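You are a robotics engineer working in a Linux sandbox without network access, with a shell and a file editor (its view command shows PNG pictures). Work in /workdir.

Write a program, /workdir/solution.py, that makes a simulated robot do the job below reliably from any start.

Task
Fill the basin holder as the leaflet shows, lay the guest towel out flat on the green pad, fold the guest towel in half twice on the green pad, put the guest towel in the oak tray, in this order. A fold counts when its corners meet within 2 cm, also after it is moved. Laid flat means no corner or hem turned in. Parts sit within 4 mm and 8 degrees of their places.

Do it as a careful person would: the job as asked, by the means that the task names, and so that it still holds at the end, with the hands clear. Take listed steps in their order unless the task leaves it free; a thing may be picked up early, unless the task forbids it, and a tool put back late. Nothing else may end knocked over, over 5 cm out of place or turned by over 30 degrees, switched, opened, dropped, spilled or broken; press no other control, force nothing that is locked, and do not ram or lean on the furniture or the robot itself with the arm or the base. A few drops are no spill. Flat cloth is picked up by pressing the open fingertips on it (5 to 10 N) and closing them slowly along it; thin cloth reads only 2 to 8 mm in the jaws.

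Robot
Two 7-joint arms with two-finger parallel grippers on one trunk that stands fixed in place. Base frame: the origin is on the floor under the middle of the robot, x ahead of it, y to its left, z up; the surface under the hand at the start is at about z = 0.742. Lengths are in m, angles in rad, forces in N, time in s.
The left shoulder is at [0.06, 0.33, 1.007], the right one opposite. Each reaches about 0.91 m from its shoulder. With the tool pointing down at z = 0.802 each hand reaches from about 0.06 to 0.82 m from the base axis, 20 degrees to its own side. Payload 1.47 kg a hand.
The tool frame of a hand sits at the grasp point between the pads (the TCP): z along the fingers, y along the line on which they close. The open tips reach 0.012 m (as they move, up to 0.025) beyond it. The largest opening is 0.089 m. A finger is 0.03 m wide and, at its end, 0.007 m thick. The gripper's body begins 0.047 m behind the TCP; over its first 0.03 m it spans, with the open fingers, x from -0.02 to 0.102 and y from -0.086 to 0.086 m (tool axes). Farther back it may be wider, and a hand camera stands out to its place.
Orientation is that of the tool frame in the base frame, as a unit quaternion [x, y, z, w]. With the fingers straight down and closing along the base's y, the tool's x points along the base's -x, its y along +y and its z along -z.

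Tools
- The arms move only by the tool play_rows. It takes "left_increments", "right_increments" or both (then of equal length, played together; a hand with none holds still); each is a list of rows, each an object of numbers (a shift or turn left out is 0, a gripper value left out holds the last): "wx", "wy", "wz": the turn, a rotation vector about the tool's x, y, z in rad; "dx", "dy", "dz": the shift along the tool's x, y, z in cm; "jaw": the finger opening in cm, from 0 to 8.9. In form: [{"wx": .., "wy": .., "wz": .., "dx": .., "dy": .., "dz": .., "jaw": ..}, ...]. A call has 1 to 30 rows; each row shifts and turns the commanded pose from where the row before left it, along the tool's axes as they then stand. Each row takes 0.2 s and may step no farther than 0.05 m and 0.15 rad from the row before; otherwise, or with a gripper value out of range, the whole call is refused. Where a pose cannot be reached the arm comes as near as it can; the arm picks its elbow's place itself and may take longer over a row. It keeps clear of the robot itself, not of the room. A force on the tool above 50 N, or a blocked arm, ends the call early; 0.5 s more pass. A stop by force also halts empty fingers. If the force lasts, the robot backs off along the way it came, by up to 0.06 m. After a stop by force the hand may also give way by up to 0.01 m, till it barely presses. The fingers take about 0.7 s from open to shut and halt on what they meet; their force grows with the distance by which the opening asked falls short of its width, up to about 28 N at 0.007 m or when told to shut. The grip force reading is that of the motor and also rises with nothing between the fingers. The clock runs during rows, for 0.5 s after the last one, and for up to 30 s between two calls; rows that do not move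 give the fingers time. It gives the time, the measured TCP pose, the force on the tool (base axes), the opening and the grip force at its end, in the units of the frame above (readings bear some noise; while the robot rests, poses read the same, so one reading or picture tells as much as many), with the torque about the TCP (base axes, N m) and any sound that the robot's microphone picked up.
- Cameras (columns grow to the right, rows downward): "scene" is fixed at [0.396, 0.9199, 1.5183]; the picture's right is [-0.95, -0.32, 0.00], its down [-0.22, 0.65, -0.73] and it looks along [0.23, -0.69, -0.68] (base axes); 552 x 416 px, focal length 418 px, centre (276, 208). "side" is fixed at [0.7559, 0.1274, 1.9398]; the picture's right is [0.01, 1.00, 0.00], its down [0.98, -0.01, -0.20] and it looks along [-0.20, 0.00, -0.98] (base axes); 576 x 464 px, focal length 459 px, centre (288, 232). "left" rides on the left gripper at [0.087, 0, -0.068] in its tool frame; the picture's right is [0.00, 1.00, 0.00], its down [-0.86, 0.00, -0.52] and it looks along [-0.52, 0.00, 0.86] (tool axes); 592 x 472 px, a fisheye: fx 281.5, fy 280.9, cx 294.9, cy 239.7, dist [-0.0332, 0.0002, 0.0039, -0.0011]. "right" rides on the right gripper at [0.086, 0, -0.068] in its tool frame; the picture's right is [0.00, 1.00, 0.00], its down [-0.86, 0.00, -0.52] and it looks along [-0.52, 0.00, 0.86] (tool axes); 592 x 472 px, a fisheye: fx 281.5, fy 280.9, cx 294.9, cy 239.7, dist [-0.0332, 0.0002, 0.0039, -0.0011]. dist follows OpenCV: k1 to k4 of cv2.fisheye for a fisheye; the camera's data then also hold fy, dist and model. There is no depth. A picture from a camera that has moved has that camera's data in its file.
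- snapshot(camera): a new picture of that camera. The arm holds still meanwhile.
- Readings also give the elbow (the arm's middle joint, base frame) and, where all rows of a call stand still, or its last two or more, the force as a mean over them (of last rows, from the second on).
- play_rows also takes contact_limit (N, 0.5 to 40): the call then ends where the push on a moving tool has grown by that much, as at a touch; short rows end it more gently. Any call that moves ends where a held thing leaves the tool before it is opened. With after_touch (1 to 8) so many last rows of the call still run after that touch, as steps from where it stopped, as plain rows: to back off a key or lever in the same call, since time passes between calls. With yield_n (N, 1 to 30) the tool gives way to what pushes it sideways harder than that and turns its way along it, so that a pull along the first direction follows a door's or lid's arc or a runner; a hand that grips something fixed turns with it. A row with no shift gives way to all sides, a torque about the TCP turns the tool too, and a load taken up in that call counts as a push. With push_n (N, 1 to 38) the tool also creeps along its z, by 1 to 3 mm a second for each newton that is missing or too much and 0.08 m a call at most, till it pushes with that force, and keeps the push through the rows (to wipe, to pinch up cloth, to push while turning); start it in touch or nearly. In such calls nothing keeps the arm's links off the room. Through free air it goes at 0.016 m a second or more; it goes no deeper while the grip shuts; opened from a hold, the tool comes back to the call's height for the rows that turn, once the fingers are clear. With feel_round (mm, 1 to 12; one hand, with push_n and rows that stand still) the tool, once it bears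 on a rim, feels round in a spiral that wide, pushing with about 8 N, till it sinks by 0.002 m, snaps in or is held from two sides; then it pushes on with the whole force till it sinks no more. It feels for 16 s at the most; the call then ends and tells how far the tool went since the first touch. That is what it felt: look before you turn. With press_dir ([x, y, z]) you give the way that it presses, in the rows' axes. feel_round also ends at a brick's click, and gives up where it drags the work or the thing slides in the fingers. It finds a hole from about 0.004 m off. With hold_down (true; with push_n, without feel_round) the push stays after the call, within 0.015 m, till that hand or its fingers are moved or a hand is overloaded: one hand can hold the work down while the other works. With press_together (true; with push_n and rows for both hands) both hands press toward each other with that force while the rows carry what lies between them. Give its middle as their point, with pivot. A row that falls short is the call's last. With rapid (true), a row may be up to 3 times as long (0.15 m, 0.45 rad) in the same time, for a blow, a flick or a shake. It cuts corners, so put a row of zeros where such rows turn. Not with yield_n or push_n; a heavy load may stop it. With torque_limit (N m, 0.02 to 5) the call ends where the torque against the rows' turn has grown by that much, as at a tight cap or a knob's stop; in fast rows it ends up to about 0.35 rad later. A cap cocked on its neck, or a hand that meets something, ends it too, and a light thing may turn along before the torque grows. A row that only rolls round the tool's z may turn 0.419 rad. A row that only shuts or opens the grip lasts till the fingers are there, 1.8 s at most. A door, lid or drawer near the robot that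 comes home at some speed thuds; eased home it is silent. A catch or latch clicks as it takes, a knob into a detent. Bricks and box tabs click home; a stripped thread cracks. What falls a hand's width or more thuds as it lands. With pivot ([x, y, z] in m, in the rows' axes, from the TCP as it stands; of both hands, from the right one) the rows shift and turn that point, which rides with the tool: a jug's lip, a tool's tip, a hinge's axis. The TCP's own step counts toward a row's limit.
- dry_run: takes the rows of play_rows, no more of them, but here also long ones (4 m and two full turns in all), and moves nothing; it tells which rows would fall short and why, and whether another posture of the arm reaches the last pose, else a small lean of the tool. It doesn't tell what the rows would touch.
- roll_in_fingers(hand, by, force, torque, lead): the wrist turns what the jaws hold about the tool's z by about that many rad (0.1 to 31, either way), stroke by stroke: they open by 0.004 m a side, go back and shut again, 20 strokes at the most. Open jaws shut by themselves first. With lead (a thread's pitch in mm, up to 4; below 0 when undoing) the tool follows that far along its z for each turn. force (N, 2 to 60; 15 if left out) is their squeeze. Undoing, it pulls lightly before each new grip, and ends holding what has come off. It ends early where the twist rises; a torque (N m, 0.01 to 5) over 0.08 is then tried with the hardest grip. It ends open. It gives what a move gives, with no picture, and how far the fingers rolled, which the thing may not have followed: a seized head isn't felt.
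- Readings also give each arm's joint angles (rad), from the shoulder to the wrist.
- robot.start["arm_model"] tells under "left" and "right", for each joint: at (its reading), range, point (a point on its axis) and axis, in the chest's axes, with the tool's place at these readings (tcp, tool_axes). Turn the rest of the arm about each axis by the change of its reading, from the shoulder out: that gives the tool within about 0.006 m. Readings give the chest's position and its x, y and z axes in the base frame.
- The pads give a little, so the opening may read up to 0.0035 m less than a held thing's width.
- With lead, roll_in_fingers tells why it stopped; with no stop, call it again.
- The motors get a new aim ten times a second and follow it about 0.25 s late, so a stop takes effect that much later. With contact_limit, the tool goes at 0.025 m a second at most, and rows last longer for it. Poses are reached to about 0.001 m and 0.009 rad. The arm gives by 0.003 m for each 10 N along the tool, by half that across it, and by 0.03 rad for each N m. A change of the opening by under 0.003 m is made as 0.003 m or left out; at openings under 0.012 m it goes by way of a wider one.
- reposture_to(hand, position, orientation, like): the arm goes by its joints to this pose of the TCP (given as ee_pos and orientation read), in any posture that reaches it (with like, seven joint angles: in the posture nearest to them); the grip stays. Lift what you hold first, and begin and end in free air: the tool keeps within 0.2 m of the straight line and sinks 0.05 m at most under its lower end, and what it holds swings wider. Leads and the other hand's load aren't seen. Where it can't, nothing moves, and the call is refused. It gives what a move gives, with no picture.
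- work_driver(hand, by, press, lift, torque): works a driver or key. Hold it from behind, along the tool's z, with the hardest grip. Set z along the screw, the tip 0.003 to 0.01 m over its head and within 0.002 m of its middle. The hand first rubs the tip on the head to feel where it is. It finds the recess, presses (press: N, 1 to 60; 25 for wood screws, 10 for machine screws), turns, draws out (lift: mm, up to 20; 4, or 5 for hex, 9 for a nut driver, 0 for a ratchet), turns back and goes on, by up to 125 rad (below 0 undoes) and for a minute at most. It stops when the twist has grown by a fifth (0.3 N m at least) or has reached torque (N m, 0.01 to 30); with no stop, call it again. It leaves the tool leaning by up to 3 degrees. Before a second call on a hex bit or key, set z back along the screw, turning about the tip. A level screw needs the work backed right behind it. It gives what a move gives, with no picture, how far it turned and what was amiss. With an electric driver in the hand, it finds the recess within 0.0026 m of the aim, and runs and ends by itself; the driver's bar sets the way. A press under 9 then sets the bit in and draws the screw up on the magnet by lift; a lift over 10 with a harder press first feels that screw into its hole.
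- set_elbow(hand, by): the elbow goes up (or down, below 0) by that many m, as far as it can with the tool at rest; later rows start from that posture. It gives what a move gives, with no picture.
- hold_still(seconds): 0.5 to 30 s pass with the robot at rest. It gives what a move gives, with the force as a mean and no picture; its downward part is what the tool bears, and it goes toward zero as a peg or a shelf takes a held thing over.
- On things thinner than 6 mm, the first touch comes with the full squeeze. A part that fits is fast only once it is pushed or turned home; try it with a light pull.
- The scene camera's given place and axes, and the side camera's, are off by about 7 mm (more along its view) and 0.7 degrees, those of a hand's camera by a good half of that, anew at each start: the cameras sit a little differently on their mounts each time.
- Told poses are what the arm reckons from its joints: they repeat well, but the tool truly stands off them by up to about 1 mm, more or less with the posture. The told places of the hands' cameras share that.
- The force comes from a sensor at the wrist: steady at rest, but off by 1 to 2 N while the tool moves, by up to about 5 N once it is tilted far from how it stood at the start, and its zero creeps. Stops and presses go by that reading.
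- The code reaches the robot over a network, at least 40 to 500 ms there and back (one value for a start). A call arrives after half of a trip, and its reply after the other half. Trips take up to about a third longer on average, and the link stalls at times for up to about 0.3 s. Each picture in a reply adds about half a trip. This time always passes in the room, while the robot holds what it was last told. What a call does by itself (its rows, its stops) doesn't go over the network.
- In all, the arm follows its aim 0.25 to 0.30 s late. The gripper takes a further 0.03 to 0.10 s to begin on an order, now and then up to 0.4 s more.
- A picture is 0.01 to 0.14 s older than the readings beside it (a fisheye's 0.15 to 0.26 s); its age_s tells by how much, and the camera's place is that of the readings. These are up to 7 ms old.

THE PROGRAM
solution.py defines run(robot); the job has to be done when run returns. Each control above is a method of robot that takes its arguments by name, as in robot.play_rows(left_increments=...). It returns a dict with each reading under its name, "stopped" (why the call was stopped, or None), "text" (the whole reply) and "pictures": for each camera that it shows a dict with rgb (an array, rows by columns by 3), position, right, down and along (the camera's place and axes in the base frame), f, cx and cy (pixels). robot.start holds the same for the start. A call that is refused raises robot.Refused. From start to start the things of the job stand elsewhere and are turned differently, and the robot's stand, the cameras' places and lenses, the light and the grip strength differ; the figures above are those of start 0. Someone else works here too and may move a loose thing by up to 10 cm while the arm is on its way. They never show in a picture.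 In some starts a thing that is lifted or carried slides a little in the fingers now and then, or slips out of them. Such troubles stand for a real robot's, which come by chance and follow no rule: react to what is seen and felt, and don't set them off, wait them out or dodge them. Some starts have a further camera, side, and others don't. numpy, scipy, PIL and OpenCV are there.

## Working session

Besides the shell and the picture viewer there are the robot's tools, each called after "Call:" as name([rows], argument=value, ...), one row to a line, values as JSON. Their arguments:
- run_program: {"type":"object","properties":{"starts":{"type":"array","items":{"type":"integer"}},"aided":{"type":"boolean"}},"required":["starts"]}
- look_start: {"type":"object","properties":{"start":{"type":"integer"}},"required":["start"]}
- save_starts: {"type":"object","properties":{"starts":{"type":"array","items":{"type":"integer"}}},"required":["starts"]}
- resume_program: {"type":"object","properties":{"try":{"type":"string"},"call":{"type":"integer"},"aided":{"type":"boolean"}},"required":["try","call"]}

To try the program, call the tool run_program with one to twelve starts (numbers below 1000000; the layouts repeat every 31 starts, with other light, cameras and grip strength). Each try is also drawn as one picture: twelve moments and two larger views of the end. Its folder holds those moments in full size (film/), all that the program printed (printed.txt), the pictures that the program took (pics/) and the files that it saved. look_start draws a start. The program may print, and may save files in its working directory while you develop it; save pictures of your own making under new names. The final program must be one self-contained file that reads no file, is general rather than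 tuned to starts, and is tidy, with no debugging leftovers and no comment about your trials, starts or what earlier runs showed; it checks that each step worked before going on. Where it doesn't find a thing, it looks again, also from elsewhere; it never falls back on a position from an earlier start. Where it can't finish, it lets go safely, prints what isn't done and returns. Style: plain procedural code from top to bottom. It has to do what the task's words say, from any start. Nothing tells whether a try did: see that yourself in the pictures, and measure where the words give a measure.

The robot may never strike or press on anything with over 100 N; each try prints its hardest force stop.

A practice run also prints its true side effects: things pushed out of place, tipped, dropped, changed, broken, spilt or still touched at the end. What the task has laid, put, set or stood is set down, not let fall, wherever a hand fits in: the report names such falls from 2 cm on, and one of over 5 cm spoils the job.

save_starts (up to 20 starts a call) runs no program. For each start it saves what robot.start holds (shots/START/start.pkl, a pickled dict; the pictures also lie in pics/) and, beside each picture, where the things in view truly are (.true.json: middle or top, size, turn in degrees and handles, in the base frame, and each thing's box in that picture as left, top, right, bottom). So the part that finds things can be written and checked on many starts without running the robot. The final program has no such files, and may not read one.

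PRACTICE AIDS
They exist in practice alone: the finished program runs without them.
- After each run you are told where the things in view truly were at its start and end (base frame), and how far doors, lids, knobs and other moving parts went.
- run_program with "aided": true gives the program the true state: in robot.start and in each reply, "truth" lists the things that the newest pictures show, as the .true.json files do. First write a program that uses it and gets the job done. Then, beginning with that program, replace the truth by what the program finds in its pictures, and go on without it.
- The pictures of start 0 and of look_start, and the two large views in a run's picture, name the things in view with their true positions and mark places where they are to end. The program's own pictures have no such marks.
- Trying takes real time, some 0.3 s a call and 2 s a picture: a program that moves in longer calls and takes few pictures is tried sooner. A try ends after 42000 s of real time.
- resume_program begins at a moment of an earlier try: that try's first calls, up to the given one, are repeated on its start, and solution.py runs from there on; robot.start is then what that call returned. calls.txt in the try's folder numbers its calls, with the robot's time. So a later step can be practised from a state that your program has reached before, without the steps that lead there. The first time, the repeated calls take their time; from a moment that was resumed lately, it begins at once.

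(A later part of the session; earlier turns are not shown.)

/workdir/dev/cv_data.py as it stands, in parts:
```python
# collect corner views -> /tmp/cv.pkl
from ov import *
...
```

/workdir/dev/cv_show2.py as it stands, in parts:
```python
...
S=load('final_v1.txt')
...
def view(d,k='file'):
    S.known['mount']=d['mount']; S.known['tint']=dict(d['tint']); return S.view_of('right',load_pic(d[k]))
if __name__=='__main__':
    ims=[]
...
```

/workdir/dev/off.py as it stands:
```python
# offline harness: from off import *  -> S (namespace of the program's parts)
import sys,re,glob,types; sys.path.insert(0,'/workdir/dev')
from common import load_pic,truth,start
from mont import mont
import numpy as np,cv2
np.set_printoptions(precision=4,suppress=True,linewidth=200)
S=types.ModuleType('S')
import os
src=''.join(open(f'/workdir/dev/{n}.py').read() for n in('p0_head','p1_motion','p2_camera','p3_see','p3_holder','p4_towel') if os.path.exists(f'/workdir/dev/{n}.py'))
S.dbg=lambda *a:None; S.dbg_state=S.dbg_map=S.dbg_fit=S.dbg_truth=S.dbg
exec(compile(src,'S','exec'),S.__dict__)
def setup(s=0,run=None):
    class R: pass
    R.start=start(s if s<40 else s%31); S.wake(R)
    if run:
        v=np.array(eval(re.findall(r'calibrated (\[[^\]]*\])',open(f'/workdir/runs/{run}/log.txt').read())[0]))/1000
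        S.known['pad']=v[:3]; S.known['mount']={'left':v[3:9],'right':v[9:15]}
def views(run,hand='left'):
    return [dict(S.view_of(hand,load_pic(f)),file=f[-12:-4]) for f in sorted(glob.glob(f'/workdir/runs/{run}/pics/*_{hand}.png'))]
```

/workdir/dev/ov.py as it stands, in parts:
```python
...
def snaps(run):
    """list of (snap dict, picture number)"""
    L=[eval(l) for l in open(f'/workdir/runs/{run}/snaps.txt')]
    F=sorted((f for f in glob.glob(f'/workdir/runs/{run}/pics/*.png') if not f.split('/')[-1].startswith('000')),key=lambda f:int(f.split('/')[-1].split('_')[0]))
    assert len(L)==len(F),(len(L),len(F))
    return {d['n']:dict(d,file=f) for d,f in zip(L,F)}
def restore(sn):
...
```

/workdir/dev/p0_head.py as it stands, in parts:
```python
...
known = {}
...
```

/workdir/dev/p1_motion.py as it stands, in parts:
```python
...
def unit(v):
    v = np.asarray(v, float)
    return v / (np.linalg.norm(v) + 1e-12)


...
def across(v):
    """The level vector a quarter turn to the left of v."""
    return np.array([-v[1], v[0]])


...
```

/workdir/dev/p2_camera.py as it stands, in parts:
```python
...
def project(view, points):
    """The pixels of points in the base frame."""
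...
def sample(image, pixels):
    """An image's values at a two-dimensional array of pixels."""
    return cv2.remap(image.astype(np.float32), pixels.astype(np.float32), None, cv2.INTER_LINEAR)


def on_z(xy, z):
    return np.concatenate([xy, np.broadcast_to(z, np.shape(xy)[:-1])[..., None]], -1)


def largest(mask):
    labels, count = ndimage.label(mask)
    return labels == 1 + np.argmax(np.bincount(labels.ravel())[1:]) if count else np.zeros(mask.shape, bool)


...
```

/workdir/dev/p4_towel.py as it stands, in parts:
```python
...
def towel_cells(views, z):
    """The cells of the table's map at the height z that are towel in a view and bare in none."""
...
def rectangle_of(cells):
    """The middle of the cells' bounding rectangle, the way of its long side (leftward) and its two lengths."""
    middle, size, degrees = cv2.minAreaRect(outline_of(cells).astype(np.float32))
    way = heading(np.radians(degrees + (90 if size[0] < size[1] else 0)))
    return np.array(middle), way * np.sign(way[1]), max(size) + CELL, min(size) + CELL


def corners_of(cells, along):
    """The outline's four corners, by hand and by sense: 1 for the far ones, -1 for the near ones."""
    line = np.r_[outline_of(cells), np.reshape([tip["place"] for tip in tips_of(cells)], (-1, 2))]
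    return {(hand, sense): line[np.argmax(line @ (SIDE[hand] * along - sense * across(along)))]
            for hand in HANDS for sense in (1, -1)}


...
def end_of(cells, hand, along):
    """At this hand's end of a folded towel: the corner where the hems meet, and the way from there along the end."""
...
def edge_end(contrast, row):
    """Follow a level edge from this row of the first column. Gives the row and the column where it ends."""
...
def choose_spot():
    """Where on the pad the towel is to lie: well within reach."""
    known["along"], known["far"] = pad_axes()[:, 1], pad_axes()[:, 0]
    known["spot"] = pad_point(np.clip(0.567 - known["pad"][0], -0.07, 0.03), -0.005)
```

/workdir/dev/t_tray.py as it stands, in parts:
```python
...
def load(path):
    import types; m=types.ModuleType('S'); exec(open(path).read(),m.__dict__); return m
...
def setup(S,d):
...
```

View /tmp/m.png

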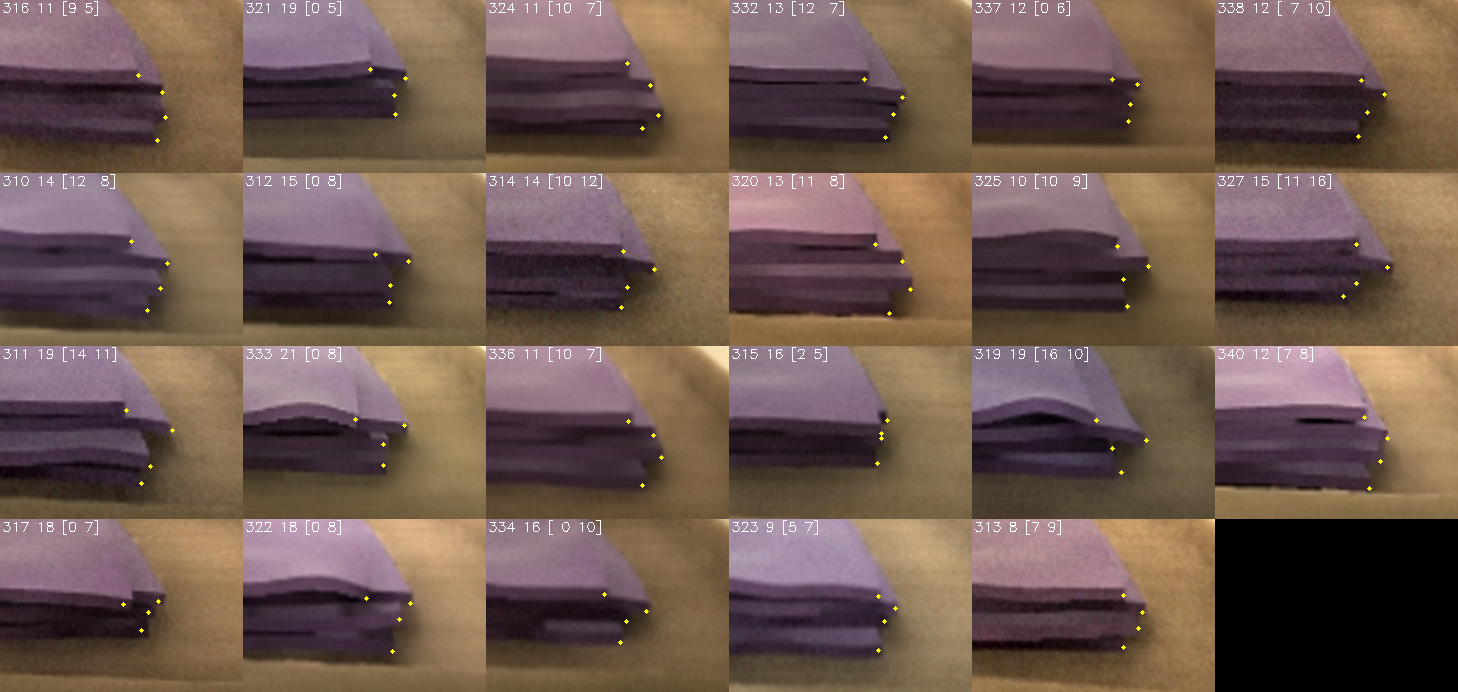

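```bash
cd /workdir/dev; cat > t_stag2.py <<'E'
from cv_show2 import *
from scipy import ndimage
D=pickle.load(open('/tmp/cv.pkl','rb'))+D
step=.0005
def parts(v,corner,along,floor):
    heights, places = np.mgrid[0.05:-0.015:-step, -0.085:0.03:step]
    pixels = S.project(v, S.on_z(corner + places[..., None] * along, floor + heights))
    light, blue = (ndimage.gaussian_filter(S.sample(v[name], pixels), (1, 2)) for name in ("light", "blue"))
    bare, full = np.median(blue[:, -10:]), np.median(blue[:50, :50])
    cloth = np.clip((blue - bare) / max(full - bare, 0.1), 0, 1)
    mask, ends = S.largest(cloth > 0.5), []
    for image, which in ((light, 0), (cloth, -1)):
        contrast = np.pad((image[:-6] - image[6:]) * mask[:-6], ((3, 3), (0, 0)))
        first = contrast[:, :12].mean(1)
        edges = np.flatnonzero((first > 0.33) & (first == ndimage.maximum_filter1d(first, 7)))
        if not len(edges): return None
        ends.append((edges[which], *S.edge_end(contrast, edges[which])))
    return light,mask,ends,cloth
if __name__=='__main__':
  for d in D:
    v=view(d); al=d['along']; p=parts(v,d['corner'],al,d['floor'])
    if p is None: continue
    light,mask,((r0,r1,c1),(b0,b1,c2)),cloth=p
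    tip=np.flatnonzero(mask[max(0,r0-6):].sum(0)>2).max()
    tiprow=np.argmax(mask[max(0,r0-6):,tip-2])+max(0,r0-6)
    tipmid=np.flatnonzero(mask[max(0,r0-6):,tip]).mean()+max(0,r0-6)
    band=slice(max(0,r1-12),r1-3); inner=ndimage.binary_erosion(mask,iterations=3)
    drop=((light[band,:-6]-light[band,6:])*inner[band,6:]).mean(0); lo=max(0,tip-70)
    k=lo+np.argmax(drop[lo:tip])
    T=d['T'][np.argsort(d['T'][:,2])]; u=1000*T[:,:2]@al; w=1000*T[:,:2]@S.across(al); M=1000*np.linalg.norm(T[:,None,:2]-T[None,:,:2],axis=-1).max(); j=np.argmax(u)
    print(f"{d['run'][1:3]}/{d['run'].split('start')[1]:>3} {'tray' if d['floor']>.745 else 'pad '} MAX{M:3.0f} tipL{j+1} | top true({u[j]-u[3]:3.0f},{w[3]-w[j]:3.0f}) seen {(tip-c1)/2:4.1f} step {(tip-k-3)/2:4.1f} {drop[k]:.2f} drow {(tipmid-r1)/2:4.1f} | bot true({u[j]-u[0]:3.0f},{w[0]-w[j]:3.0f}) seen {(tip-c2)/2+2:4.1f} drow {(b1-tipmid)/2:4.1f} | 14 true {w[0]-w[3]:3.0f} dz {1000*(T[3,2]-T[0,2]):2.0f} thick {(b1-r1)/2:.1f}")
E
python3 t_stag2.py
```

```text
24/ 32 pad  MAX 27 tipL3 | top true( 13, -4) seen 14.0 step 16.5 0.05 drow 12.0 | bot true( 21,-10) seen 25.5 drow  4.5 | 14 true  -6 dz 15 thick 16.5
24/ 32 pad  MAX 29 tipL3 | top true( 19,  2) seen 18.5 step 19.5 0.05 drow  8.2 | bot true( 27, -5) seen 27.5 drow  8.2 | 14 true  -7 dz 14 thick 16.5
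24/ 32 tray MAX 31 tipL2 | top true( 16,  6) seen 13.5 step 21.0 0.02 drow 12.5 | bot true( 30,  7) seen 28.5 drow  7.5 | 14 true   1 dz 16 thick 20.0
24/ 32 pad  MAX 27 tipL3 | top true( 19, -4) seen 19.5 step 21.0 0.03 drow 13.8 | bot true( 27, -1) seen 24.0 drow  4.8 | 14 true   2 dz 16 thick 18.5
24/ 32 pad  MAX 29 tipL2 | top true( 15, -5) seen 15.5 step 16.5 0.05 drow 15.2 | bot true( 29, -2) seen 25.5 drow  5.8 | 14 true   2 dz 16 thick 21.0
24/ 34 pad  MAX 16 tipL3 | top true(  5,  4) seen  4.0 step  8.0 0.02 drow  4.8 | bot true( 14, -1) seen 16.0 drow  9.8 | 14 true  -5 dz 14 thick 14.5
24/ 36 pad  MAX 31 tipL3 | top true( 30,  8) seen 28.0 step 30.0 0.04 drow  8.2 | bot true(  7, 11) seen  5.0 drow 13.8 | 14 true   3 dz 16 thick 22.0
24/ 36 tray MAX 39 tipL1 | top true( 37,  0) seen  5.0 step 10.5 0.01 drow 16.2 | bot true(  0,  0) seen  2.0 drow  2.2 | 14 true  -0 dz 17 thick 18.5
24/ 36 pad  MAX 20 tipL2 | top true(  9,  5) seen  7.0 step  9.5 0.04 drow  7.5 | bot true( 17,  2) seen 17.5 drow  9.5 | 14 true  -3 dz 15 thick 17.0
24/ 39 pad  MAX 13 tipL3 | top true(  2, -3) seen  3.5 step 10.5 0.02 drow 10.0 | bot true( 12,  5) seen 13.0 drow 16.0 | 14 true   8 dz 16 thick 26.0
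24/ 39 tray MAX 16 tipL3 | top true(  9,  3) seen  8.5 step 10.5 0.07 drow  6.2 | bot true( 13,  9) seen 13.0 drow 18.2 | 14 true   6 dz 16 thick 24.5
24/ 39 pad  MAX 18 tipL3 | top true(  6,  2) seen  4.5 step 33.5 0.02 drow  6.8 | bot true( 14,  5) seen 14.0 drow 13.8 | 14 true   3 dz 14 thick 20.5
24/ 39 tray MAX 15 tipL3 | top true( 13,  8) seen  0.5 step 27.5 0.03 drow  1.8 | bot true( 12,  6) seen 11.5 drow 16.8 | 14 true  -2 dz 17 thick 18.5
24/ 40 pad  MAX 14 tipL3 | top true(  7,  1) seen  7.0 step 10.0 0.04 drow  9.2 | bot true( 12,  4) seen 13.0 drow 14.8 | 14 true   3 dz 18 thick 24.0
24/ 40 tray MAX 17 tipL2 | top true( 11,  6) seen  9.0 step 23.5 0.01 drow 10.2 | bot true( 15,  6) seen 15.5 drow 11.8 | 14 true  -1 dz 20 thick 22.0
24/ 40 pad  MAX 31 tipL3 | top true( 31, -4) seen 32.0 step 20.0 0.02 drow 15.0 | bot true( 13,  9) seen 12.0 drow 14.5 | 14 true  13 dz 17 thick 29.5
24/ 40 tray MAX 36 tipL3 | top true( 36,  4) seen 33.5 step 33.5 0.18 drow 10.0 | bot true( 15, 11) seen 12.5 drow 16.0 | 14 true   7 dz 17 thick 26.0
24/ 44 pad  MAX 15 tipL3 | top true(  5, -2) seen  5.5 step  9.0 0.02 drow  9.8 | bot true( 14, -4) seen 14.0 drow  7.8 | 14 true  -2 dz 17 thick 17.5
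24/ 44 tray MAX 83 tipL3 | top true( 10,  7) seen  0.0 step  3.5 0.00 drow  1.0 | bot true( 82,-10) seen  2.0 drow  2.5 | 14 true -18 dz  7 thick 3.5
24/ 44 pad  MAX 23 tipL3 | top true( 14, -4) seen 14.5 step 17.5 0.04 drow 11.2 | bot true( 23,  0) seen 19.5 drow  9.8 | 14 true   4 dz 16 thick 21.0
24/ 44 tray MAX 17 tipL3 | top true( 17, -2) seen 17.5 step 19.5 0.07 drow  9.8 | bot true( 11,  1) seen  7.0 drow  6.8 | 14 true   2 dz 17 thick 16.5
24/ 57 pad  MAX 31 tipL2 | top true( 14, -9) seen 15.5 step 21.0 0.01 drow 18.5 | bot true( 31, -4) seen 24.5 drow  1.0 | 14 true   5 dz 15 thick 19.5
24/ 61 pad  MAX 25 tipL3 | top true( 24,  4) seen 23.5 step 25.5 0.09 drow 27.5 | bot true(  4, 13) seen  2.0 drow  2.5 | 14 true   9 dz 21 thick 30.0
24/ 61 tray MAX 26 tipL1 | top true( 26, -4) seen 27.5 step 29.5 0.10 drow 23.5 | bot true(  0,  0) seen  2.0 drow  3.0 | 14 true   4 dz 21 thick 26.5
24/ 61 pad  MAX 21 tipL1 | top true( 21, -3) seen 22.0 step 25.0 0.04 drow 22.0 | bot true(  0,  0) seen  1.5 drow  2.5 | 14 true   3 dz 18 thick 24.5
24/ 61 tray MAX212 tipL2 | top true(  8, 15) seen  0.5 step 21.5 0.01 drow  6.5 | bot true(168,-124) seen  0.0 drow -0.5 | 14 true -139 dz 12 thick 6.0
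24/ 74 pad  MAX 17 tipL2 | top true(  6,  9) seen  4.5 step  6.5 0.05 drow  4.8 | bot true( 15,  8) seen 15.5 drow 14.2 | 14 true  -1 dz 16 thick 19.0
24/ 74 tray MAX 20 tipL3 | top true( 13, 15) seen -0.5 step 10.0 0.06 drow  0.2 | bot true( 11,  9) seen 10.0 drow 15.8 | 14 true  -6 dz 16 thick 16.0
24/ 74 pad  MAX 12 tipL3 | top true(  2, -1) seen  3.0 step  8.0 0.02 drow  9.0 | bot true( 12,  1) seen 14.5 drow 12.5 | 14 true   2 dz 17 thick 21.5
24/ 74 tray MAX 13 tipL3 | top true( 13,  5) seen  9.5 step 11.5 0.05 drow  4.5 | bot true( 12,  5) seen 11.0 drow 15.0 | 14 true   0 dz 18 thick 19.5
24/ 86 pad  MAX 16 tipL4 | top true(  0,  0) seen  1.5 step  6.5 0.01 drow 11.5 | bot true( 10,  0) seen 12.5 drow  8.0 | 14 true   0 dz 15 thick 19.5
24/ 86 tray MAX 12 tipL3 | top true(  8, -1) seen  7.0 step 10.0 0.03 drow  9.8 | bot true( 11, -5) seen 13.5 drow  7.8 | 14 true  -4 dz 17 thick 17.5
24/ 86 pad  MAX 17 tipL3 | top true(  5, -4) seen  6.0 step  8.5 0.03 drow 10.5 | bot true( 14,  8) seen 14.5 drow 16.0 | 14 true  13 dz 15 thick 26.5
24/ 86 tray MAX 16 tipL3 | top true( 16,  3) seen 15.0 step 16.5 0.11 drow  8.5 | bot true( 11, 10) seen 10.0 drow 17.0 | 14 true   7 dz 17 thick 25.5
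25/ 38 pad  MAX 14 tipL3 | top true(  1, -4) seen  2.0 step  6.0 0.02 drow  9.5 | bot true(  8,  5) seen  8.5 drow 16.0 | 14 true   9 dz 16 thick 25.5
25/ 38 tray MAX 13 tipL3 | top true(  7,  3) seen  5.5 step  8.5 0.07 drow  5.8 | bot true(  8, 10) seen  6.5 drow 19.2 | 14 true   7 dz 18 thick 25.0
25/ 38 pad  MAX 16 tipL3 | top true(  1, -7) seen  4.0 step 29.0 0.02 drow 17.2 | bot true( 10,  5) seen 12.0 drow 14.2 | 14 true  12 dz 20 thick 31.5
25/ 38 tray MAX 12 tipL3 | top true(  7, -3) seen  8.0 step 15.5 0.03 drow 11.5 | bot true( 10,  7) seen 10.0 drow 16.0 | 14 true  10 dz 19 thick 27.5
25/ 43 pad  MAX 16 tipL3 | top true(  2, -4) seen  3.0 step  8.0 0.01 drow 10.0 | bot true( 10,  2) seen 11.5 drow 12.5 | 14 true   6 dz 15 thick 22.5
25/ 43 pad  MAX 18 tipL2 | top true(  5, -1) seen  6.0 step 10.0 0.03 drow 16.0 | bot true( 12,  7) seen 13.0 drow 13.0 | 14 true   8 dz 21 thick 29.0
25/ 43 tray MAX 16 tipL2 | top true( 14,  6) seen 13.5 step 16.5 0.09 drow 12.5 | bot true(  9,  8) seen  9.0 drow 15.0 | 14 true   2 dz 22 thick 27.5
25/ 50 pad  MAX 15 tipL3 | top true(  4,  1) seen  4.5 step 15.0 0.02 drow  9.8 | bot true( 11, -5) seen 14.0 drow  7.2 | 14 true  -6 dz 17 thick 17.0
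25/ 50 tray MAX 16 tipL3 | top true( 14,  7) seen  0.0 step 14.5 0.04 drow  1.5 | bot true( 10, -2) seen 11.5 drow 10.0 | 14 true  -9 dz 17 thick 11.5
25/ 50 pad  MAX 17 tipL2 | top true(  8,  4) seen  7.0 step  9.0 0.08 drow 10.0 | bot true( 17,  3) seen 17.5 drow 11.0 | 14 true  -1 dz 19 thick 21.0
25/ 50 tray MAX 20 tipL3 | top true( 18,  7) seen 16.5 step 20.5 0.04 drow  7.8 | bot true( 12,  4) seen 12.5 drow 12.8 | 14 true  -4 dz 19 thick 20.5
25/ 55 pad  MAX 10 tipL3 | top true(  4, -5) seen  6.0 step 12.5 0.01 drow 10.0 | bot true( 10,  2) seen 12.5 drow 15.0 | 14 true   7 dz 16 thick 25.0
25/ 55 tray MAX 14 tipL3 | top true( 12,  3) seen 10.5 step 12.5 0.08 drow  7.0 | bot true( 11,  8) seen 10.0 drow 16.5 | 14 true   4 dz 17 thick 23.5
25/ 63 pad  MAX 18 tipL2 | top true(  2, -7) seen  5.0 step 13.5 0.02 drow 17.0 | bot true( 12,  6) seen 14.0 drow 12.0 | 14 true  13 dz 17 thick 29.0
25/ 63 tray MAX 11 tipL3 | top true( 11, -1) seen 10.5 step 24.0 0.02 drow  8.8 | bot true(  8,  7) seen  8.0 drow 15.8 | 14 true   7 dz 17 thick 24.5
25/ 63 pad  MAX 18 tipL3 | top true(  8, -3) seen  9.0 step 11.0 0.02 drow  9.5 | bot true( 16,  1) seen 18.0 drow 11.0 | 14 true   4 dz 15 thick 20.5
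25/ 63 tray MAX 19 tipL3 | top true( 19,  3) seen 17.0 step 33.0 0.02 drow  8.0 | bot true( 13,  4) seen 13.5 drow 12.5 | 14 true   1 dz 17 thick 20.5
25/ 67 pad  MAX 11 tipL3 | top true(  4, -6) seen  6.5 step 18.5 0.01 drow 10.5 | bot true( 11,  0) seen 13.0 drow 15.0 | 14 true   7 dz 18 thick 25.5
25/ 67 tray MAX 15 tipL3 | top true(  9, -0) seen  9.5 step 29.0 0.04 drow  8.0 | bot true( 15,  1) seen 16.5 drow 14.5 | 14 true   1 dz 18 thick 22.5
25/ 71 pad  MAX 17 tipL3 | top true(  2, -7) seen  4.0 step 15.0 0.02 drow  9.8 | bot true( 17,  1) seen 12.5 drow 10.8 | 14 true   8 dz 16 thick 20.5
25/ 71 tray MAX 15 tipL3 | top true( 11, -0) seen 10.0 step 29.0 0.02 drow  7.8 | bot true( 13,  7) seen 11.5 drow 14.2 | 14 true   7 dz 18 thick 22.0
25/ 75 pad  MAX 11 tipL3 | top true(  5,  1) seen  4.5 step  7.5 0.01 drow  7.8 | bot true( 10,  4) seen 10.5 drow 15.8 | 14 true   3 dz 18 thick 23.5
25/ 75 pad  MAX 19 tipL2 | top true(  7,  3) seen  6.5 step  9.5 0.04 drow 12.5 | bot true( 13,  8) seen 12.5 drow 11.5 | 14 true   5 dz 19 thick 24.0
25/ 75 tray MAX 15 tipL2 | top true( 12,  8) seen 10.5 step 12.0 0.05 drow 10.5 | bot true( 10,  9) seen  9.5 drow 12.0 | 14 true   1 dz 18 thick 22.5
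25/ 82 pad  MAX 24 tipL2 | top true(  3,-10) seen  7.5 step 16.0 0.01 drow 20.8 | bot true( 21,  6) seen 23.0 drow  9.2 | 14 true  16 dz 16 thick 30.0
25/ 82 pad  MAX 21 tipL3 | top true( 13,  2) seen 13.0 step 16.0 0.02 drow 10.5 | bot true( 21,  1) seen 22.5 drow 10.0 | 14 true  -1 dz 17 thick 20.5
25/ 85 pad  MAX 27 tipL3 | top true(  4, -6) seen  6.5 step 21.0 0.02 drow 15.0 | bot true( 11,  3) seen 11.5 drow 20.0 | 14 true   9 dz 27 thick 35.0
25/ 85 tray MAX 12 tipL3 | top true(  9, -1) seen  9.0 step 15.0 0.02 drow  9.5 | bot true(  9,  2) seen 10.5 drow 14.0 | 14 true   3 dz 17 thick 23.5
25/ 88 pad  MAX 16 tipL3 | top true(  6, -3) seen  7.0 step  8.0 0.06 drow 11.0 | bot true( 16,  2) seen 18.5 drow 12.0 | 14 true   5 dz 16 thick 23.0
25/ 88 tray MAX 31 tipL3 | top true( 10,  3) seen  8.5 step 10.5 0.07 drow 10.0 | bot true( 31, -0) seen 31.0 drow  3.5 | 14 true  -3 dz 12 thick 13.5
25/ 88 pad  MAX 17 tipL3 | top true(  5, -5) seen  6.5 step  9.0 0.05 drow 10.5 | bot true( 16,  4) seen 18.0 drow 16.0 | 14 true   9 dz 17 thick 26.5
25/ 88 tray MAX 16 tipL3 | top true( 12,  1) seen 12.0 step 14.0 0.08 drow  8.0 | bot true( 14,  7) seen 14.5 drow 15.5 | 14 true   6 dz 17 thick 23.5
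25/ 92 pad  MAX 18 tipL3 | top true(  4, -4) seen  5.0 step  8.0 0.02 drow  9.5 | bot true( 15,  3) seen 16.0 drow 12.5 | 14 true   7 dz 14 thick 22.0
25/ 92 tray MAX 14 tipL3 | top true(  9,  1) seen  8.0 step 10.0 0.04 drow  8.2 | bot true( 13,  5) seen 13.0 drow 13.8 | 14 true   4 dz 17 thick 22.0
26/316 tray MAX 11 tipL3 | top true(  9,  4) seen  9.0 step 10.0 0.10 drow 12.5 | bot true(  5, 10) seen  5.0 drow 10.5 | 14 true   5 dz 18 thick 23.0
26/321 tray MAX 19 tipL3 | top true( 15, 12) seen -0.5 step 13.0 0.06 drow  0.8 | bot true(  5,  5) seen  5.0 drow 14.2 | 14 true  -7 dz 19 thick 15.0
26/324 tray MAX 11 tipL2 | top true(  9, -6) seen 10.0 step 12.5 0.05 drow 17.0 | bot true(  5, -1) seen  6.5 drow  6.5 | 14 true   5 dz 19 thick 23.5
26/332 tray MAX 13 tipL3 | top true( 13,  2) seen 11.5 step 13.5 0.06 drow  8.0 | bot true(  7,  6) seen  6.5 drow 14.5 | 14 true   3 dz 17 thick 22.5
26/337 tray MAX 12 tipL3 | top true( 10,  7) seen  0.0 step 10.0 0.08 drow  1.8 | bot true(  4,  3) seen  5.5 drow 15.2 | 14 true  -4 dz 16 thick 17.0
26/338 tray MAX 12 tipL3 | top true(  8,  3) seen  7.0 step 19.5 0.02 drow  6.8 | bot true( 10,  7) seen 10.5 drow 15.2 | 14 true   4 dz 16 thick 22.0
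26/310 tray MAX 14 tipL3 | top true( 12, -1) seen 12.0 step 14.0 0.06 drow  8.5 | bot true( 10, 10) seen  8.0 drow 18.5 | 14 true  11 dz 17 thick 27.0
26/312 tray MAX 15 tipL3 | top true( 13,  8) seen  0.5 step 12.0 0.05 drow  1.5 | bot true(  8,  7) seen  7.5 drow 17.0 | 14 true  -1 dz 16 thick 18.5
26/314 tray MAX 14 tipL3 | top true( 11,  4) seen  9.5 step 12.0 0.08 drow  5.5 | bot true( 13,  6) seen 12.0 drow 16.0 | 14 true   2 dz 17 thick 21.5
26/320 tray MAX 13 tipL2 | top true( 10, -5) seen 11.0 step 14.5 0.05 drow 15.8 | bot true(  8,  5) seen  8.5 drow  9.8 | 14 true  10 dz 17 thick 25.5
26/325 tray MAX 10 tipL3 | top true( 10, -1) seen  9.5 step 11.5 0.04 drow  8.2 | bot true(  8,  4) seen  9.0 drow 15.2 | 14 true   5 dz 17 thick 23.5
26/327 tray MAX 15 tipL3 | top true( 11,  2) seen 11.0 step 12.0 0.03 drow  9.0 | bot true( 15,  1) seen 16.5 drow 13.0 | 14 true  -1 dz 18 thick 22.0
27/311 tray MAX 19 tipL3 | top true( 16,  2) seen 14.5 step 17.0 0.05 drow  7.8 | bot true( 14, 13) seen 11.0 drow 19.2 | 14 true  11 dz 18 thick 27.0
27/333 tray MAX 21 tipL3 | top true( 19, 10) seen -0.5 step 16.0 0.04 drow  1.2 | bot true(  9,  7) seen  8.5 drow 15.8 | 14 true  -3 dz 17 thick 17.0
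27/336 tray MAX 11 tipL2 | top true( 11,  0) seen  9.5 step 12.0 0.04 drow 13.2 | bot true(  8,  7) seen  7.0 drow 11.8 | 14 true   6 dz 17 thick 25.0
27/315 tray MAX 16 tipL3 | top true(  6, 15) seen  2.0 step  3.0 0.44 drow -4.0 | bot true(  6,  8) seen  5.0 drow 16.0 | 14 true  -7 dz 14 thick 12.0
27/319 tray MAX 19 tipL3 | top true( 18,  6) seen 16.0 step 18.5 0.09 drow  8.8 | bot true(  9,  3) seen 10.5 drow 12.2 | 14 true  -4 dz 19 thick 21.0
27/340 tray MAX 12 tipL3 | top true(  7, -2) seen  7.0 step 10.5 0.08 drow  8.2 | bot true(  9,  8) seen  7.5 drow 17.2 | 14 true  11 dz 17 thick 25.5
27/317 tray MAX 18 tipL3 | top true( 15, 10) seen  0.0 step 22.5 0.04 drow  1.2 | bot true(  6,  1) seen  7.0 drow 12.8 | 14 true  -9 dz 14 thick 14.0
27/322 tray MAX 18 tipL3 | top true( 17,  7) seen  0.0 step 33.5 0.01 drow  1.0 | bot true(  9,  9) seen  7.5 drow 19.0 | 14 true   3 dz 16 thick 20.0
27/334 tray MAX 16 tipL3 | top true( 15,  5) seen  0.0 step 29.5 0.04 drow  0.8 | bot true(  9,  2) seen 10.5 drow 12.8 | 14 true  -3 dz 17 thick 13.5
27/323 tray MAX  9 tipL3 | top true(  6,  2) seen  5.0 step  7.5 0.05 drow  4.2 | bot true(  7,  5) seen  7.0 drow 16.2 | 14 true   3 dz 16 thick 20.5
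27/313 tray MAX  8 tipL3 | top true(  7,  3) seen  6.5 step  7.5 0.03 drow  5.5 | bot true(  7,  3) seen  9.0 drow 14.0 | 14 true   0 dz 17 thick 19.5
```

```bash
cd /workdir/dev; cat ov.py | head -50; grep -h -A3 "seen" ../runs/025_start50/log.txt | tail -30 | cut -c1-200
```

```text
# ov.py run start pic name ... : overlay
import sys; sys.path.insert(0,'/workdir/dev')
from off import *
def pic(run,n,hand='left'): return S.view_of(hand,load_pic(f'/workdir/runs/{run}/pics/{n:03d}_{hand}.png'))
def draw(v,items,scale=1):
    im=v['rgb'].astype(np.uint8)[...,::-1].copy(); im[~v['free']]=im[~v['free']]//2+np.array([60,0,0],np.uint8)
    im=cv2.resize(im,None,fx=scale,fy=scale,interpolation=cv2.INTER_CUBIC)
    for n,f in items:
        P=S.placed(f,S.edges_of(n,S.within(f,S.camera_pose(v)[0]))[0])
        for p in S.project(v,P): cv2.circle(im,tuple(np.rint((p+.5)*scale-.5).astype(int)),1,(0,0,255),-1)
    return im
def snaps(run):
    """list of (snap dict, picture number)"""
    L=[eval(l) for l in open(f'/workdir/runs/{run}/snaps.txt')]
    F=sorted((f for f in glob.glob(f'/workdir/runs/{run}/pics/*.png') if not f.split('/')[-1].startswith('000')),key=lambda f:int(f.split('/')[-1].split('_')[0]))
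    assert len(L)==len(F),(len(L),len(F))
    return {d['n']:dict(d,file=f) for d,f in zip(L,F)}
def restore(sn):
    from scipy.spatial.transform import Rotation
    S.known['frames']={k:(np.array(v[0]),np.array(v[1])) for k,v in sn['frames'].items()}
    S.known['seated']=list(sn['seated'])
    S.known.pop('held',None)
    if sn['held']: S.known['held']={k:(np.array(v) if k in('offset','turn') else v) for k,v in sn['held'].items()}
    r=dict(S.known['reply'])
    for h in S.HANDS:
        r[h+'_ee_pos']=sn['pose'][h][0]; r[h+'_orientation']=Rotation.from_matrix(np.array(sn['pose'][h][1])).as_quat(); r[h+'_opening']=sn['open'][h]
    S.known['reply']=r
    hand='left' if 'left' in sn['file'] else 'right'
    return S.view_of(hand,load_pic(sn['file']))
def prep(run):
    s=int(run.split('start')[1]); setup(s,run)
    V=views(run)[:6]; views(run,'right')
    S.map_table(V)
    return snaps(run)
--
[604/3359 c289] seen l[0.568, 0.105, 0.981] F[-1.4, -1.3, -0.9] o87.7 r[0.567, -0.314, 0.98] F[0.1, 0.7, 0.1] o87.7
[604/3359 c289]       T [[.646,-.326,.749],[.467,-.281,.751],[.43,.115,.746],[.701,.097,.756]] 0.9 0.775 
[604/3359 c289] flat? [0.434 0.408] [0.28 0.23] [0.386 0.229] [0.442 0.283]
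[604/3359 c289] long edge 0.95 (1, [array([ 0.655, -0.309]), array([0.705, 0.08 ])])
--
[636/3575 c304] seen l[0.568, 0.106, 0.98] F[-1.0, -1.0, -0.8] o88.4 r[0.566, -0.316, 0.98] F[0.0, 1.0, 0.1] o88.4
[636/3575 c304]       T [[.428,-.325,.745],[.704,-.321,.745],[.702,.111,.75],[.425,.106,.745]] 1.0 0.754 
[636/3575 c304] flat? [0.435 0.436] [0.285 0.28 ] [0.438 0.277] [0.443 0.286]
[636/3575 c304] placed? [-0.206  0.08  -0.228  0.214  0.395]
--
[662/3755 c317] seen l[0.564, 0.104, 0.973] F[-1.0, -1.0, -1.0] o87.7 r[0.568, -0.314, 0.981] F[0.0, 0.8, 0.3] o87.7
[662/3755 c317]       T [[.428,-.325,.745],[.429,-.313,.762],[.425,.109,.758],[.424,.106,.745]] 0.51 0.762 
[662/3755 c317] == fold1 rect [0.497, -0.108] 0.005 0.442 0.147 pair [1, 3, 13] pair [1, 12, 17] open 0.51 top 0.762
[672/3817 c320] shut r[0.489, -0.284, 0.772] F[-1.0, -3.5, 6.2] o11.1
--
[678/3893 c324] seen l[0.485, 0.175, 0.974] F[-0.8, -1.2, -0.8] o87.7 r[0.489, -0.281, 0.962] F[0.3, 1.2, -0.2] o10.7
[678/3893 c324]       T [[.437,-.31,.937],[.463,-.251,.966],[.426,.041,.757],[.425,.039,.745]] 0.4 0.966 
[678/3893 c324] tail [0.427 0.042] [1. 0.] [ 0.489 -0.284]
[684/3961 c326] over r[0.487, 0.012, 0.798] F[-0.2, 0.1, 0.5] o10.7
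--
[694/4019 c333] seen l[0.564, 0.104, 0.973] F[-1.1, -1.1, -1.0] o87.7 r[0.567, -0.312, 0.977] F[0.3, 0.9, 0.3] o88.1
[694/4019 c333]       T [[.424,.048,.764],[.428,.056,.75],[.425,.041,.75],[.425,.039,.745]] 0.27 0.778 
[694/4019 c333] == fold2 rect [0.492, -0.053] 0.000 0.228 0.146 MAX 17 rel [[3, 17], [0, 2], [-1, 9]] open 0.27 top 0.778
[702/4037 c336] corner_view [[0.4240201253640176, 0.06035179000231534], [6.123233995736766e-17, 1.0], 0.742, 336]
--
[742/4397 c354] seen l[0.449, 0.319, 1.015] F[0.0, -0.7, -0.7] o87.7 r[0.506, -0.492, 0.975] F[-0.2, 0.9, 0.1] o88.1
[742/4397 c354]       T [[.68,-.434,.768],[.698,-.442,.758],[.688,-.441,.754],[.686,-.438,.749]] 0.27 0.784 
[742/4397 c354] == tray rect [0.583, -0.5] 1.535 0.223 0.141 MAX 19 rel [[2, -3], [12, -4], [-6, 4]] open 0.27 top 0.784
[748/4416 c357] corner_view [[0.6971813577674992, -0.4357452455098901], [0.9993510794731977, -0.03601971620868911], 0.746, 357]
```

```bash
cd /workdir/dev; cat > t_spill.py <<'E'
from ov import *
rows=[]
for d in sorted(glob.glob('/workdir/runs/025_start*')):
    run=d.split('/')[-1]; log=open(d+'/log.txt').read()
    setup(int(run.split('start')[1]),run); sn=snaps(run); S.choose_spot()
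    ev=re.findall(r'c(\d+)\] == (flat|fold1|fold2)',log)
    def truth(n):
        for k in sorted((k for k in sn if k<=n),reverse=True):
            for t in sn[k]['truth']:
                if t['name']=='guest towel': return np.array(t['own_corners'])
    def cells(n,layers): return S.towel_cells([restore(sn[n-1]),restore(sn[n])],S.PAD_Z+(layers-.3)*S.LAYER)
    for (a,x),(b,y),(c,z) in zip(ev,ev[1:],ev[2:]):
        if (x,y,z)!=('flat','fold1','fold2'): continue
        a,b,c=int(a),int(b),int(c); A,B=cells(a,1),cells(b,2); TA,TB,TC=truth(a),truth(b),truth(c)
        co=S.corners_of(A,S.known['along']); al=S.unit(co['left',-1]-co['right',-1]); n=S.across(al); out=f'{run[-2:]} ';idx={}
        for h in S.HANDS:
            lo=np.argmin(np.linalg.norm(TA[:,:2]-co[h,-1],axis=1)); up=np.argmin(np.linalg.norm(TA[:,:2]-co[h,1],axis=1)); idx[h]=lo,up
            ea,eb=S.end_of(A,h,al)[0],S.end_of(B,h,S.rectangle_of(B)[1])[0]
            out+=f"| {h[0]} moved {1000*(TB[lo]-TA[lo])[:2]@n:3.0f},{1000*(TB[lo]-TA[lo])[:2]@al:3.0f} true over {1000*(TB[up]-TB[lo])[:2]@n:3.0f} est {1000*(eb-ea)@n:4.1f} outl-lower {1000*(eb-TB[lo,:2])@n:4.1f} "
        L1,L4=idx['left'][0],idx['right'][0]
        print(out,f"| L4-L1 side {1000*(TC[L4]-TC[L1])[:2]@n:3.0f} along {1000*(TC[L4]-TC[L1])[:2]@al:3.0f} pull {1000*(TC[L1]-TB[L1])[:2].round(3)}")
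E
python3 t_spill.py; python3 - <<'E'
import pickle
D=pickle.load(open('/tmp/cv.pkl','rb')); print(sum(d['high'] is not None for d in D))
E
grep -n "corner_high" -B8 -A3 old*p4* | head -40
```

```text
38 | l moved   0,  0 true over  -4 est -4.1 outl-lower -5.1 | r moved  -0, -1 true over   4 est  7.5 outl-lower  6.5  | L4-L1 side  -9 along   7 pull [ -5. -79.]
38 | l moved   2, -0 true over  -2 est -4.3 outl-lower -3.7 | r moved   1, -1 true over   6 est 10.0 outl-lower  9.2  | L4-L1 side -12 along   9 pull [ -5. -80.]
43 | l moved   3,  0 true over  -1 est -3.8 outl-lower -2.5 | r moved   1,  0 true over   2 est  1.9 outl-lower  2.7  | L4-L1 side  -6 along   8 pull [ -4. -77.]
43 | l moved   1,  0 true over  -1 est -2.7 outl-lower -3.5 | r moved   0,  0 true over  -0 est  1.3 outl-lower  2.9  | L4-L1 side  -8 along   7 pull [ -1. -71.]
50 | l moved   1,  0 true over  -2 est -0.2 outl-lower -0.2 | r moved   1,  0 true over   2 est  0.7 outl-lower  0.7  | L4-L1 side   6 along   7 pull [  2. -71.]
50 | l moved   1,  0 true over  -1 est -1.5 outl-lower -2.8 | r moved   0,  0 true over  -1 est  1.3 outl-lower  0.2  | L4-L1 side   1 along   9 pull [  1. -67.]
55 | l moved   0,  0 true over  -4 est -3.5 outl-lower -2.5 | r moved   4, -1 true over   8 est 10.1 outl-lower  8.9  | L4-L1 side -96 along -188 pull [ -3. -37.]
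55 | l moved   0,  0 true over  -2 est -5.0 outl-lower -2.4 | r moved   2, -0 true over   7 est  5.2 outl-lower  4.7  | L4-L1 side  -7 along   6 pull [ -3. -78.]
63 | l moved   0,  0 true over  -6 est -3.2 outl-lower -2.3 | r moved   1, -1 true over   5 est  7.6 outl-lower  9.1  | L4-L1 side -13 along  10 pull [ -1. -75.]
63 | l moved   0,  0 true over  -0 est -0.2 outl-lower  1.4 | r moved   1, -0 true over   4 est  3.4 outl-lower  4.6  | L4-L1 side  -4 along   8 pull [  0. -69.]
67 | l moved   0,  0 true over  -4 est -3.9 outl-lower -1.1 | r moved   2, -0 true over   7 est  5.4 outl-lower  6.5  | L4-L1 side  -7 along   7 pull [ -5. -85.]
71 | l moved   0,  0 true over   3 est  1.7 outl-lower  4.1 | r moved   0,  0 true over   4 est  8.5 outl-lower  9.9  | L4-L1 side  -8 along  15 pull [ -4. -82.]
75 | l moved   0,  0 true over  -2 est -3.2 outl-lower -1.8 | r moved   0,  0 true over   1 est  1.6 outl-lower  2.1  | L4-L1 side  -3 along   5 pull [  -4. -142.]
75 | l moved   4,  2 true over   1 est -1.9 outl-lower  4.3 | r moved   0,  0 true over  -2 est -1.4 outl-lower  0.1  | L4-L1 side  -5 along   6 pull [ -12. -121.]
82 | l moved   0,  0 true over  -4 est -3.8 outl-lower -3.7 | r moved   6,  1 true over   8 est 11.1 outl-lower 12.1  | L4-L1 side -17 along  17 pull [ -3. -75.]
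82 | l moved   2, -0 true over   0 est -1.8 outl-lower  1.0 | r moved   2, -0 true over   1 est  1.9 outl-lower  2.2  | L4-L1 side   1 along   8 pull [ -1. -73.]
85 | l moved   2,  1 true over -17 est -3.4 outl-lower -2.4 | r moved   2,  0 true over   5 est  4.6 outl-lower  5.0  | L4-L1 side  -9 along   7 pull [ -1. -75.]
88 | l moved   0,  0 true over  -4 est -3.4 outl-lower -3.7 | r moved   1,  0 true over   4 est  6.9 outl-lower  7.0  | L4-L1 side  -5 along  10 pull [  0. -68.]
88 | l moved   0,  0 true over  -3 est -1.5 outl-lower -1.6 | r moved   1,  0 true over   4 est  3.2 outl-lower  3.6  | L4-L1 side -10 along  11 pull [ -2. -77.]
92 | l moved   0,  0 true over  -1 est -2.5 outl-lower -2.5 | r moved   0,  0 true over   4 est  2.5 outl-lower  3.5  | L4-L1 side  -7 along  11 pull [ -2. -79.]
34
old4_p4_towel.txt-533-    axes = tool(bearing(across(along)), 0.6, bearing(-across(along)))
old4_p4_towel.txt-534-    point = at(corner + 0.05 * (across(along) - along), floor + 0.093)
old4_p4_towel.txt-535-    rise(["right"])
old4_p4_towel.txt-536-    go({"left": [parked("left")], "right": [(point + 0.09 * UP, axes)]}, jaw=WIDE)
old4_p4_towel.txt-537-    go({"right": [point]}, speed=0.12, rest=3)
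old4_p4_towel.txt-538-    view = look("right")
old4_p4_towel.txt-539-    dbg("corner_view", [corner.tolist(), along.tolist(), floor, _D["n"]])  #DBG
old4_p4_towel.txt-540-    go({"right": [point + 0.09 * UP]}, rest=3)
old4_p4_towel.txt:541:    look("right"); dbg("corner_high", [corner.tolist(), along.tolist(), floor, _D["n"]])  #DBG
old4_p4_towel.txt-542-    apart = stagger(view, corner, along, floor).max()
old4_p4_towel.txt-543-    dbg("== stagger", 1000 * stagger(view, corner, along, floor))  #DBG
old4_p4_towel.txt-544-    if apart > most:
```

```bash
cd /workdir/dev; cat > t_high.py <<'E'
from t_stag2 import *
ims=[]
for d in D:
    if not d.get('high'): continue
    al=d['along']; T=d['T'][np.argsort(d['T'][:,2])]; u=1000*T[:,:2]@al; w=1000*T[:,:2]@S.across(al); j=np.argmax(u)
    out=f"{d['run'][-2:]} {'tray' if d['floor']>.745 else 'pad '} L{j+1} top true({u[j]-u[3]:3.0f},{w[3]-w[j]:3.0f}) bot true({u[j]-u[0]:3.0f},{w[0]-w[j]:3.0f})"
    for key in('file','high'):
        v=view(d,key); p=parts(v,d['corner'],al,d['floor'])
        if p is None: out+=' | none'; continue
        light,mask,((r0,r1,c1),(b0,b1,c2)),cloth=p
        tip=np.flatnonzero(mask[max(0,r0-6):].sum(0)>2).max()
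        out+=f" | {(tip-c1)/2:4.1f} {(tip-c2)/2+2:4.1f}"
        if w[3]-w[j]>5 and u[j]-u[3]<20 and len(ims)<16:
            U,Z=np.meshgrid(np.arange(-.055,.025,.00033),np.arange(.045,-.012,-.00033)); px=S.project(v,S.on_z(d['corner']+U[...,None]*al,d['floor']+Z)).astype('f4')
            ims.append(np.clip(cv2.remap(v['rgb'],px,None,cv2.INTER_CUBIC)*1.35,0,255).astype('u1')[...,::-1])
    print(out)
while len(ims)%4: ims.append(ims[0]*0)
cv2.imwrite('/tmp/m.png',np.vstack([np.hstack(ims[i:i+4]) for i in range(0,len(ims),4)]))
E
python3 t_high.py
```

```text
38 pad  L3 top true(  1, -4) bot true(  8,  5) |  2.0  8.5 | 54.5  9.5
38 tray L3 top true(  7,  3) bot true(  8, 10) |  5.5  6.5 |  6.5  6.5
38 pad  L3 top true(  1, -7) bot true( 10,  5) |  4.0 12.0 | none
38 tray L3 top true(  7, -3) bot true( 10,  7) |  8.0 10.0 |  8.5 10.5
43 pad  L3 top true(  2, -4) bot true( 10,  2) |  3.0 11.5 |  2.0 12.5
43 pad  L2 top true(  5, -1) bot true( 12,  7) |  6.0 13.0 | none
43 tray L2 top true( 14,  6) bot true(  9,  8) | 13.5  9.0 | 13.5  9.5
50 pad  L3 top true(  4,  1) bot true( 11, -5) |  4.5 14.0 |  3.5  2.0
50 tray L3 top true( 14,  7) bot true( 10, -2) |  0.0 11.5 |  9.5 11.5
50 pad  L2 top true(  8,  4) bot true( 17,  3) |  7.0 17.5 |  6.5 18.5
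50 tray L3 top true( 18,  7) bot true( 12,  4) | 16.5 12.5 | -0.5 13.5
55 pad  L3 top true(  4, -5) bot true( 10,  2) |  6.0 12.5 |  5.0 12.5
55 tray L3 top true( 12,  3) bot true( 11,  8) | 10.5 10.0 | -0.5 10.5
63 pad  L2 top true(  2, -7) bot true( 12,  6) |  5.0 14.0 | none
63 tray L3 top true( 11, -1) bot true(  8,  7) | 10.5  8.0 | 10.0  8.0
63 pad  L3 top true(  8, -3) bot true( 16,  1) |  9.0 18.0 | 56.0 18.5
63 tray L3 top true( 19,  3) bot true( 13,  4) | 17.0 13.5 |  0.0 13.0
67 pad  L3 top true(  4, -6) bot true( 11,  0) |  6.5 13.0 | none
67 tray L3 top true(  9, -0) bot true( 15,  1) |  9.5 16.5 |  8.5 16.5
71 pad  L3 top true(  2, -7) bot true( 17,  1) |  4.0 12.5 |  3.5 13.5
71 tray L3 top true( 11, -0) bot true( 13,  7) | 10.0 11.5 | none
75 pad  L3 top true(  5,  1) bot true( 10,  4) |  4.5 10.5 |  4.0 11.0
75 pad  L2 top true(  7,  3) bot true( 13,  8) |  6.5 12.5 |  8.0 13.5
75 tray L2 top true( 12,  8) bot true( 10,  9) | 10.5  9.5 |  9.5  7.5
82 pad  L2 top true(  3,-10) bot true( 21,  6) |  7.5 23.0 |  7.0 24.0
82 pad  L3 top true( 13,  2) bot true( 21,  1) | 13.0 22.5 | 32.0 22.5
85 pad  L3 top true(  4, -6) bot true( 11,  3) |  6.5 11.5 |  3.5 11.5
85 tray L3 top true(  9, -1) bot true(  9,  2) |  9.0 10.5 |  8.5 10.5
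88 pad  L3 top true(  6, -3) bot true( 16,  2) |  7.0 18.5 |  5.5 18.5
88 tray L3 top true( 10,  3) bot true( 31, -0) |  8.5 31.0 |  0.0 30.5
88 pad  L3 top true(  5, -5) bot true( 16,  4) |  6.5 18.0 | none
88 tray L3 top true( 12,  1) bot true( 14,  7) | 12.0 14.5 | 11.0 14.5
92 pad  L3 top true(  4, -4) bot true( 15,  3) |  5.0 16.0 | none
92 tray L3 top true(  9,  1) bot true( 13,  5) |  8.0 13.0 |  7.5 14.0
```

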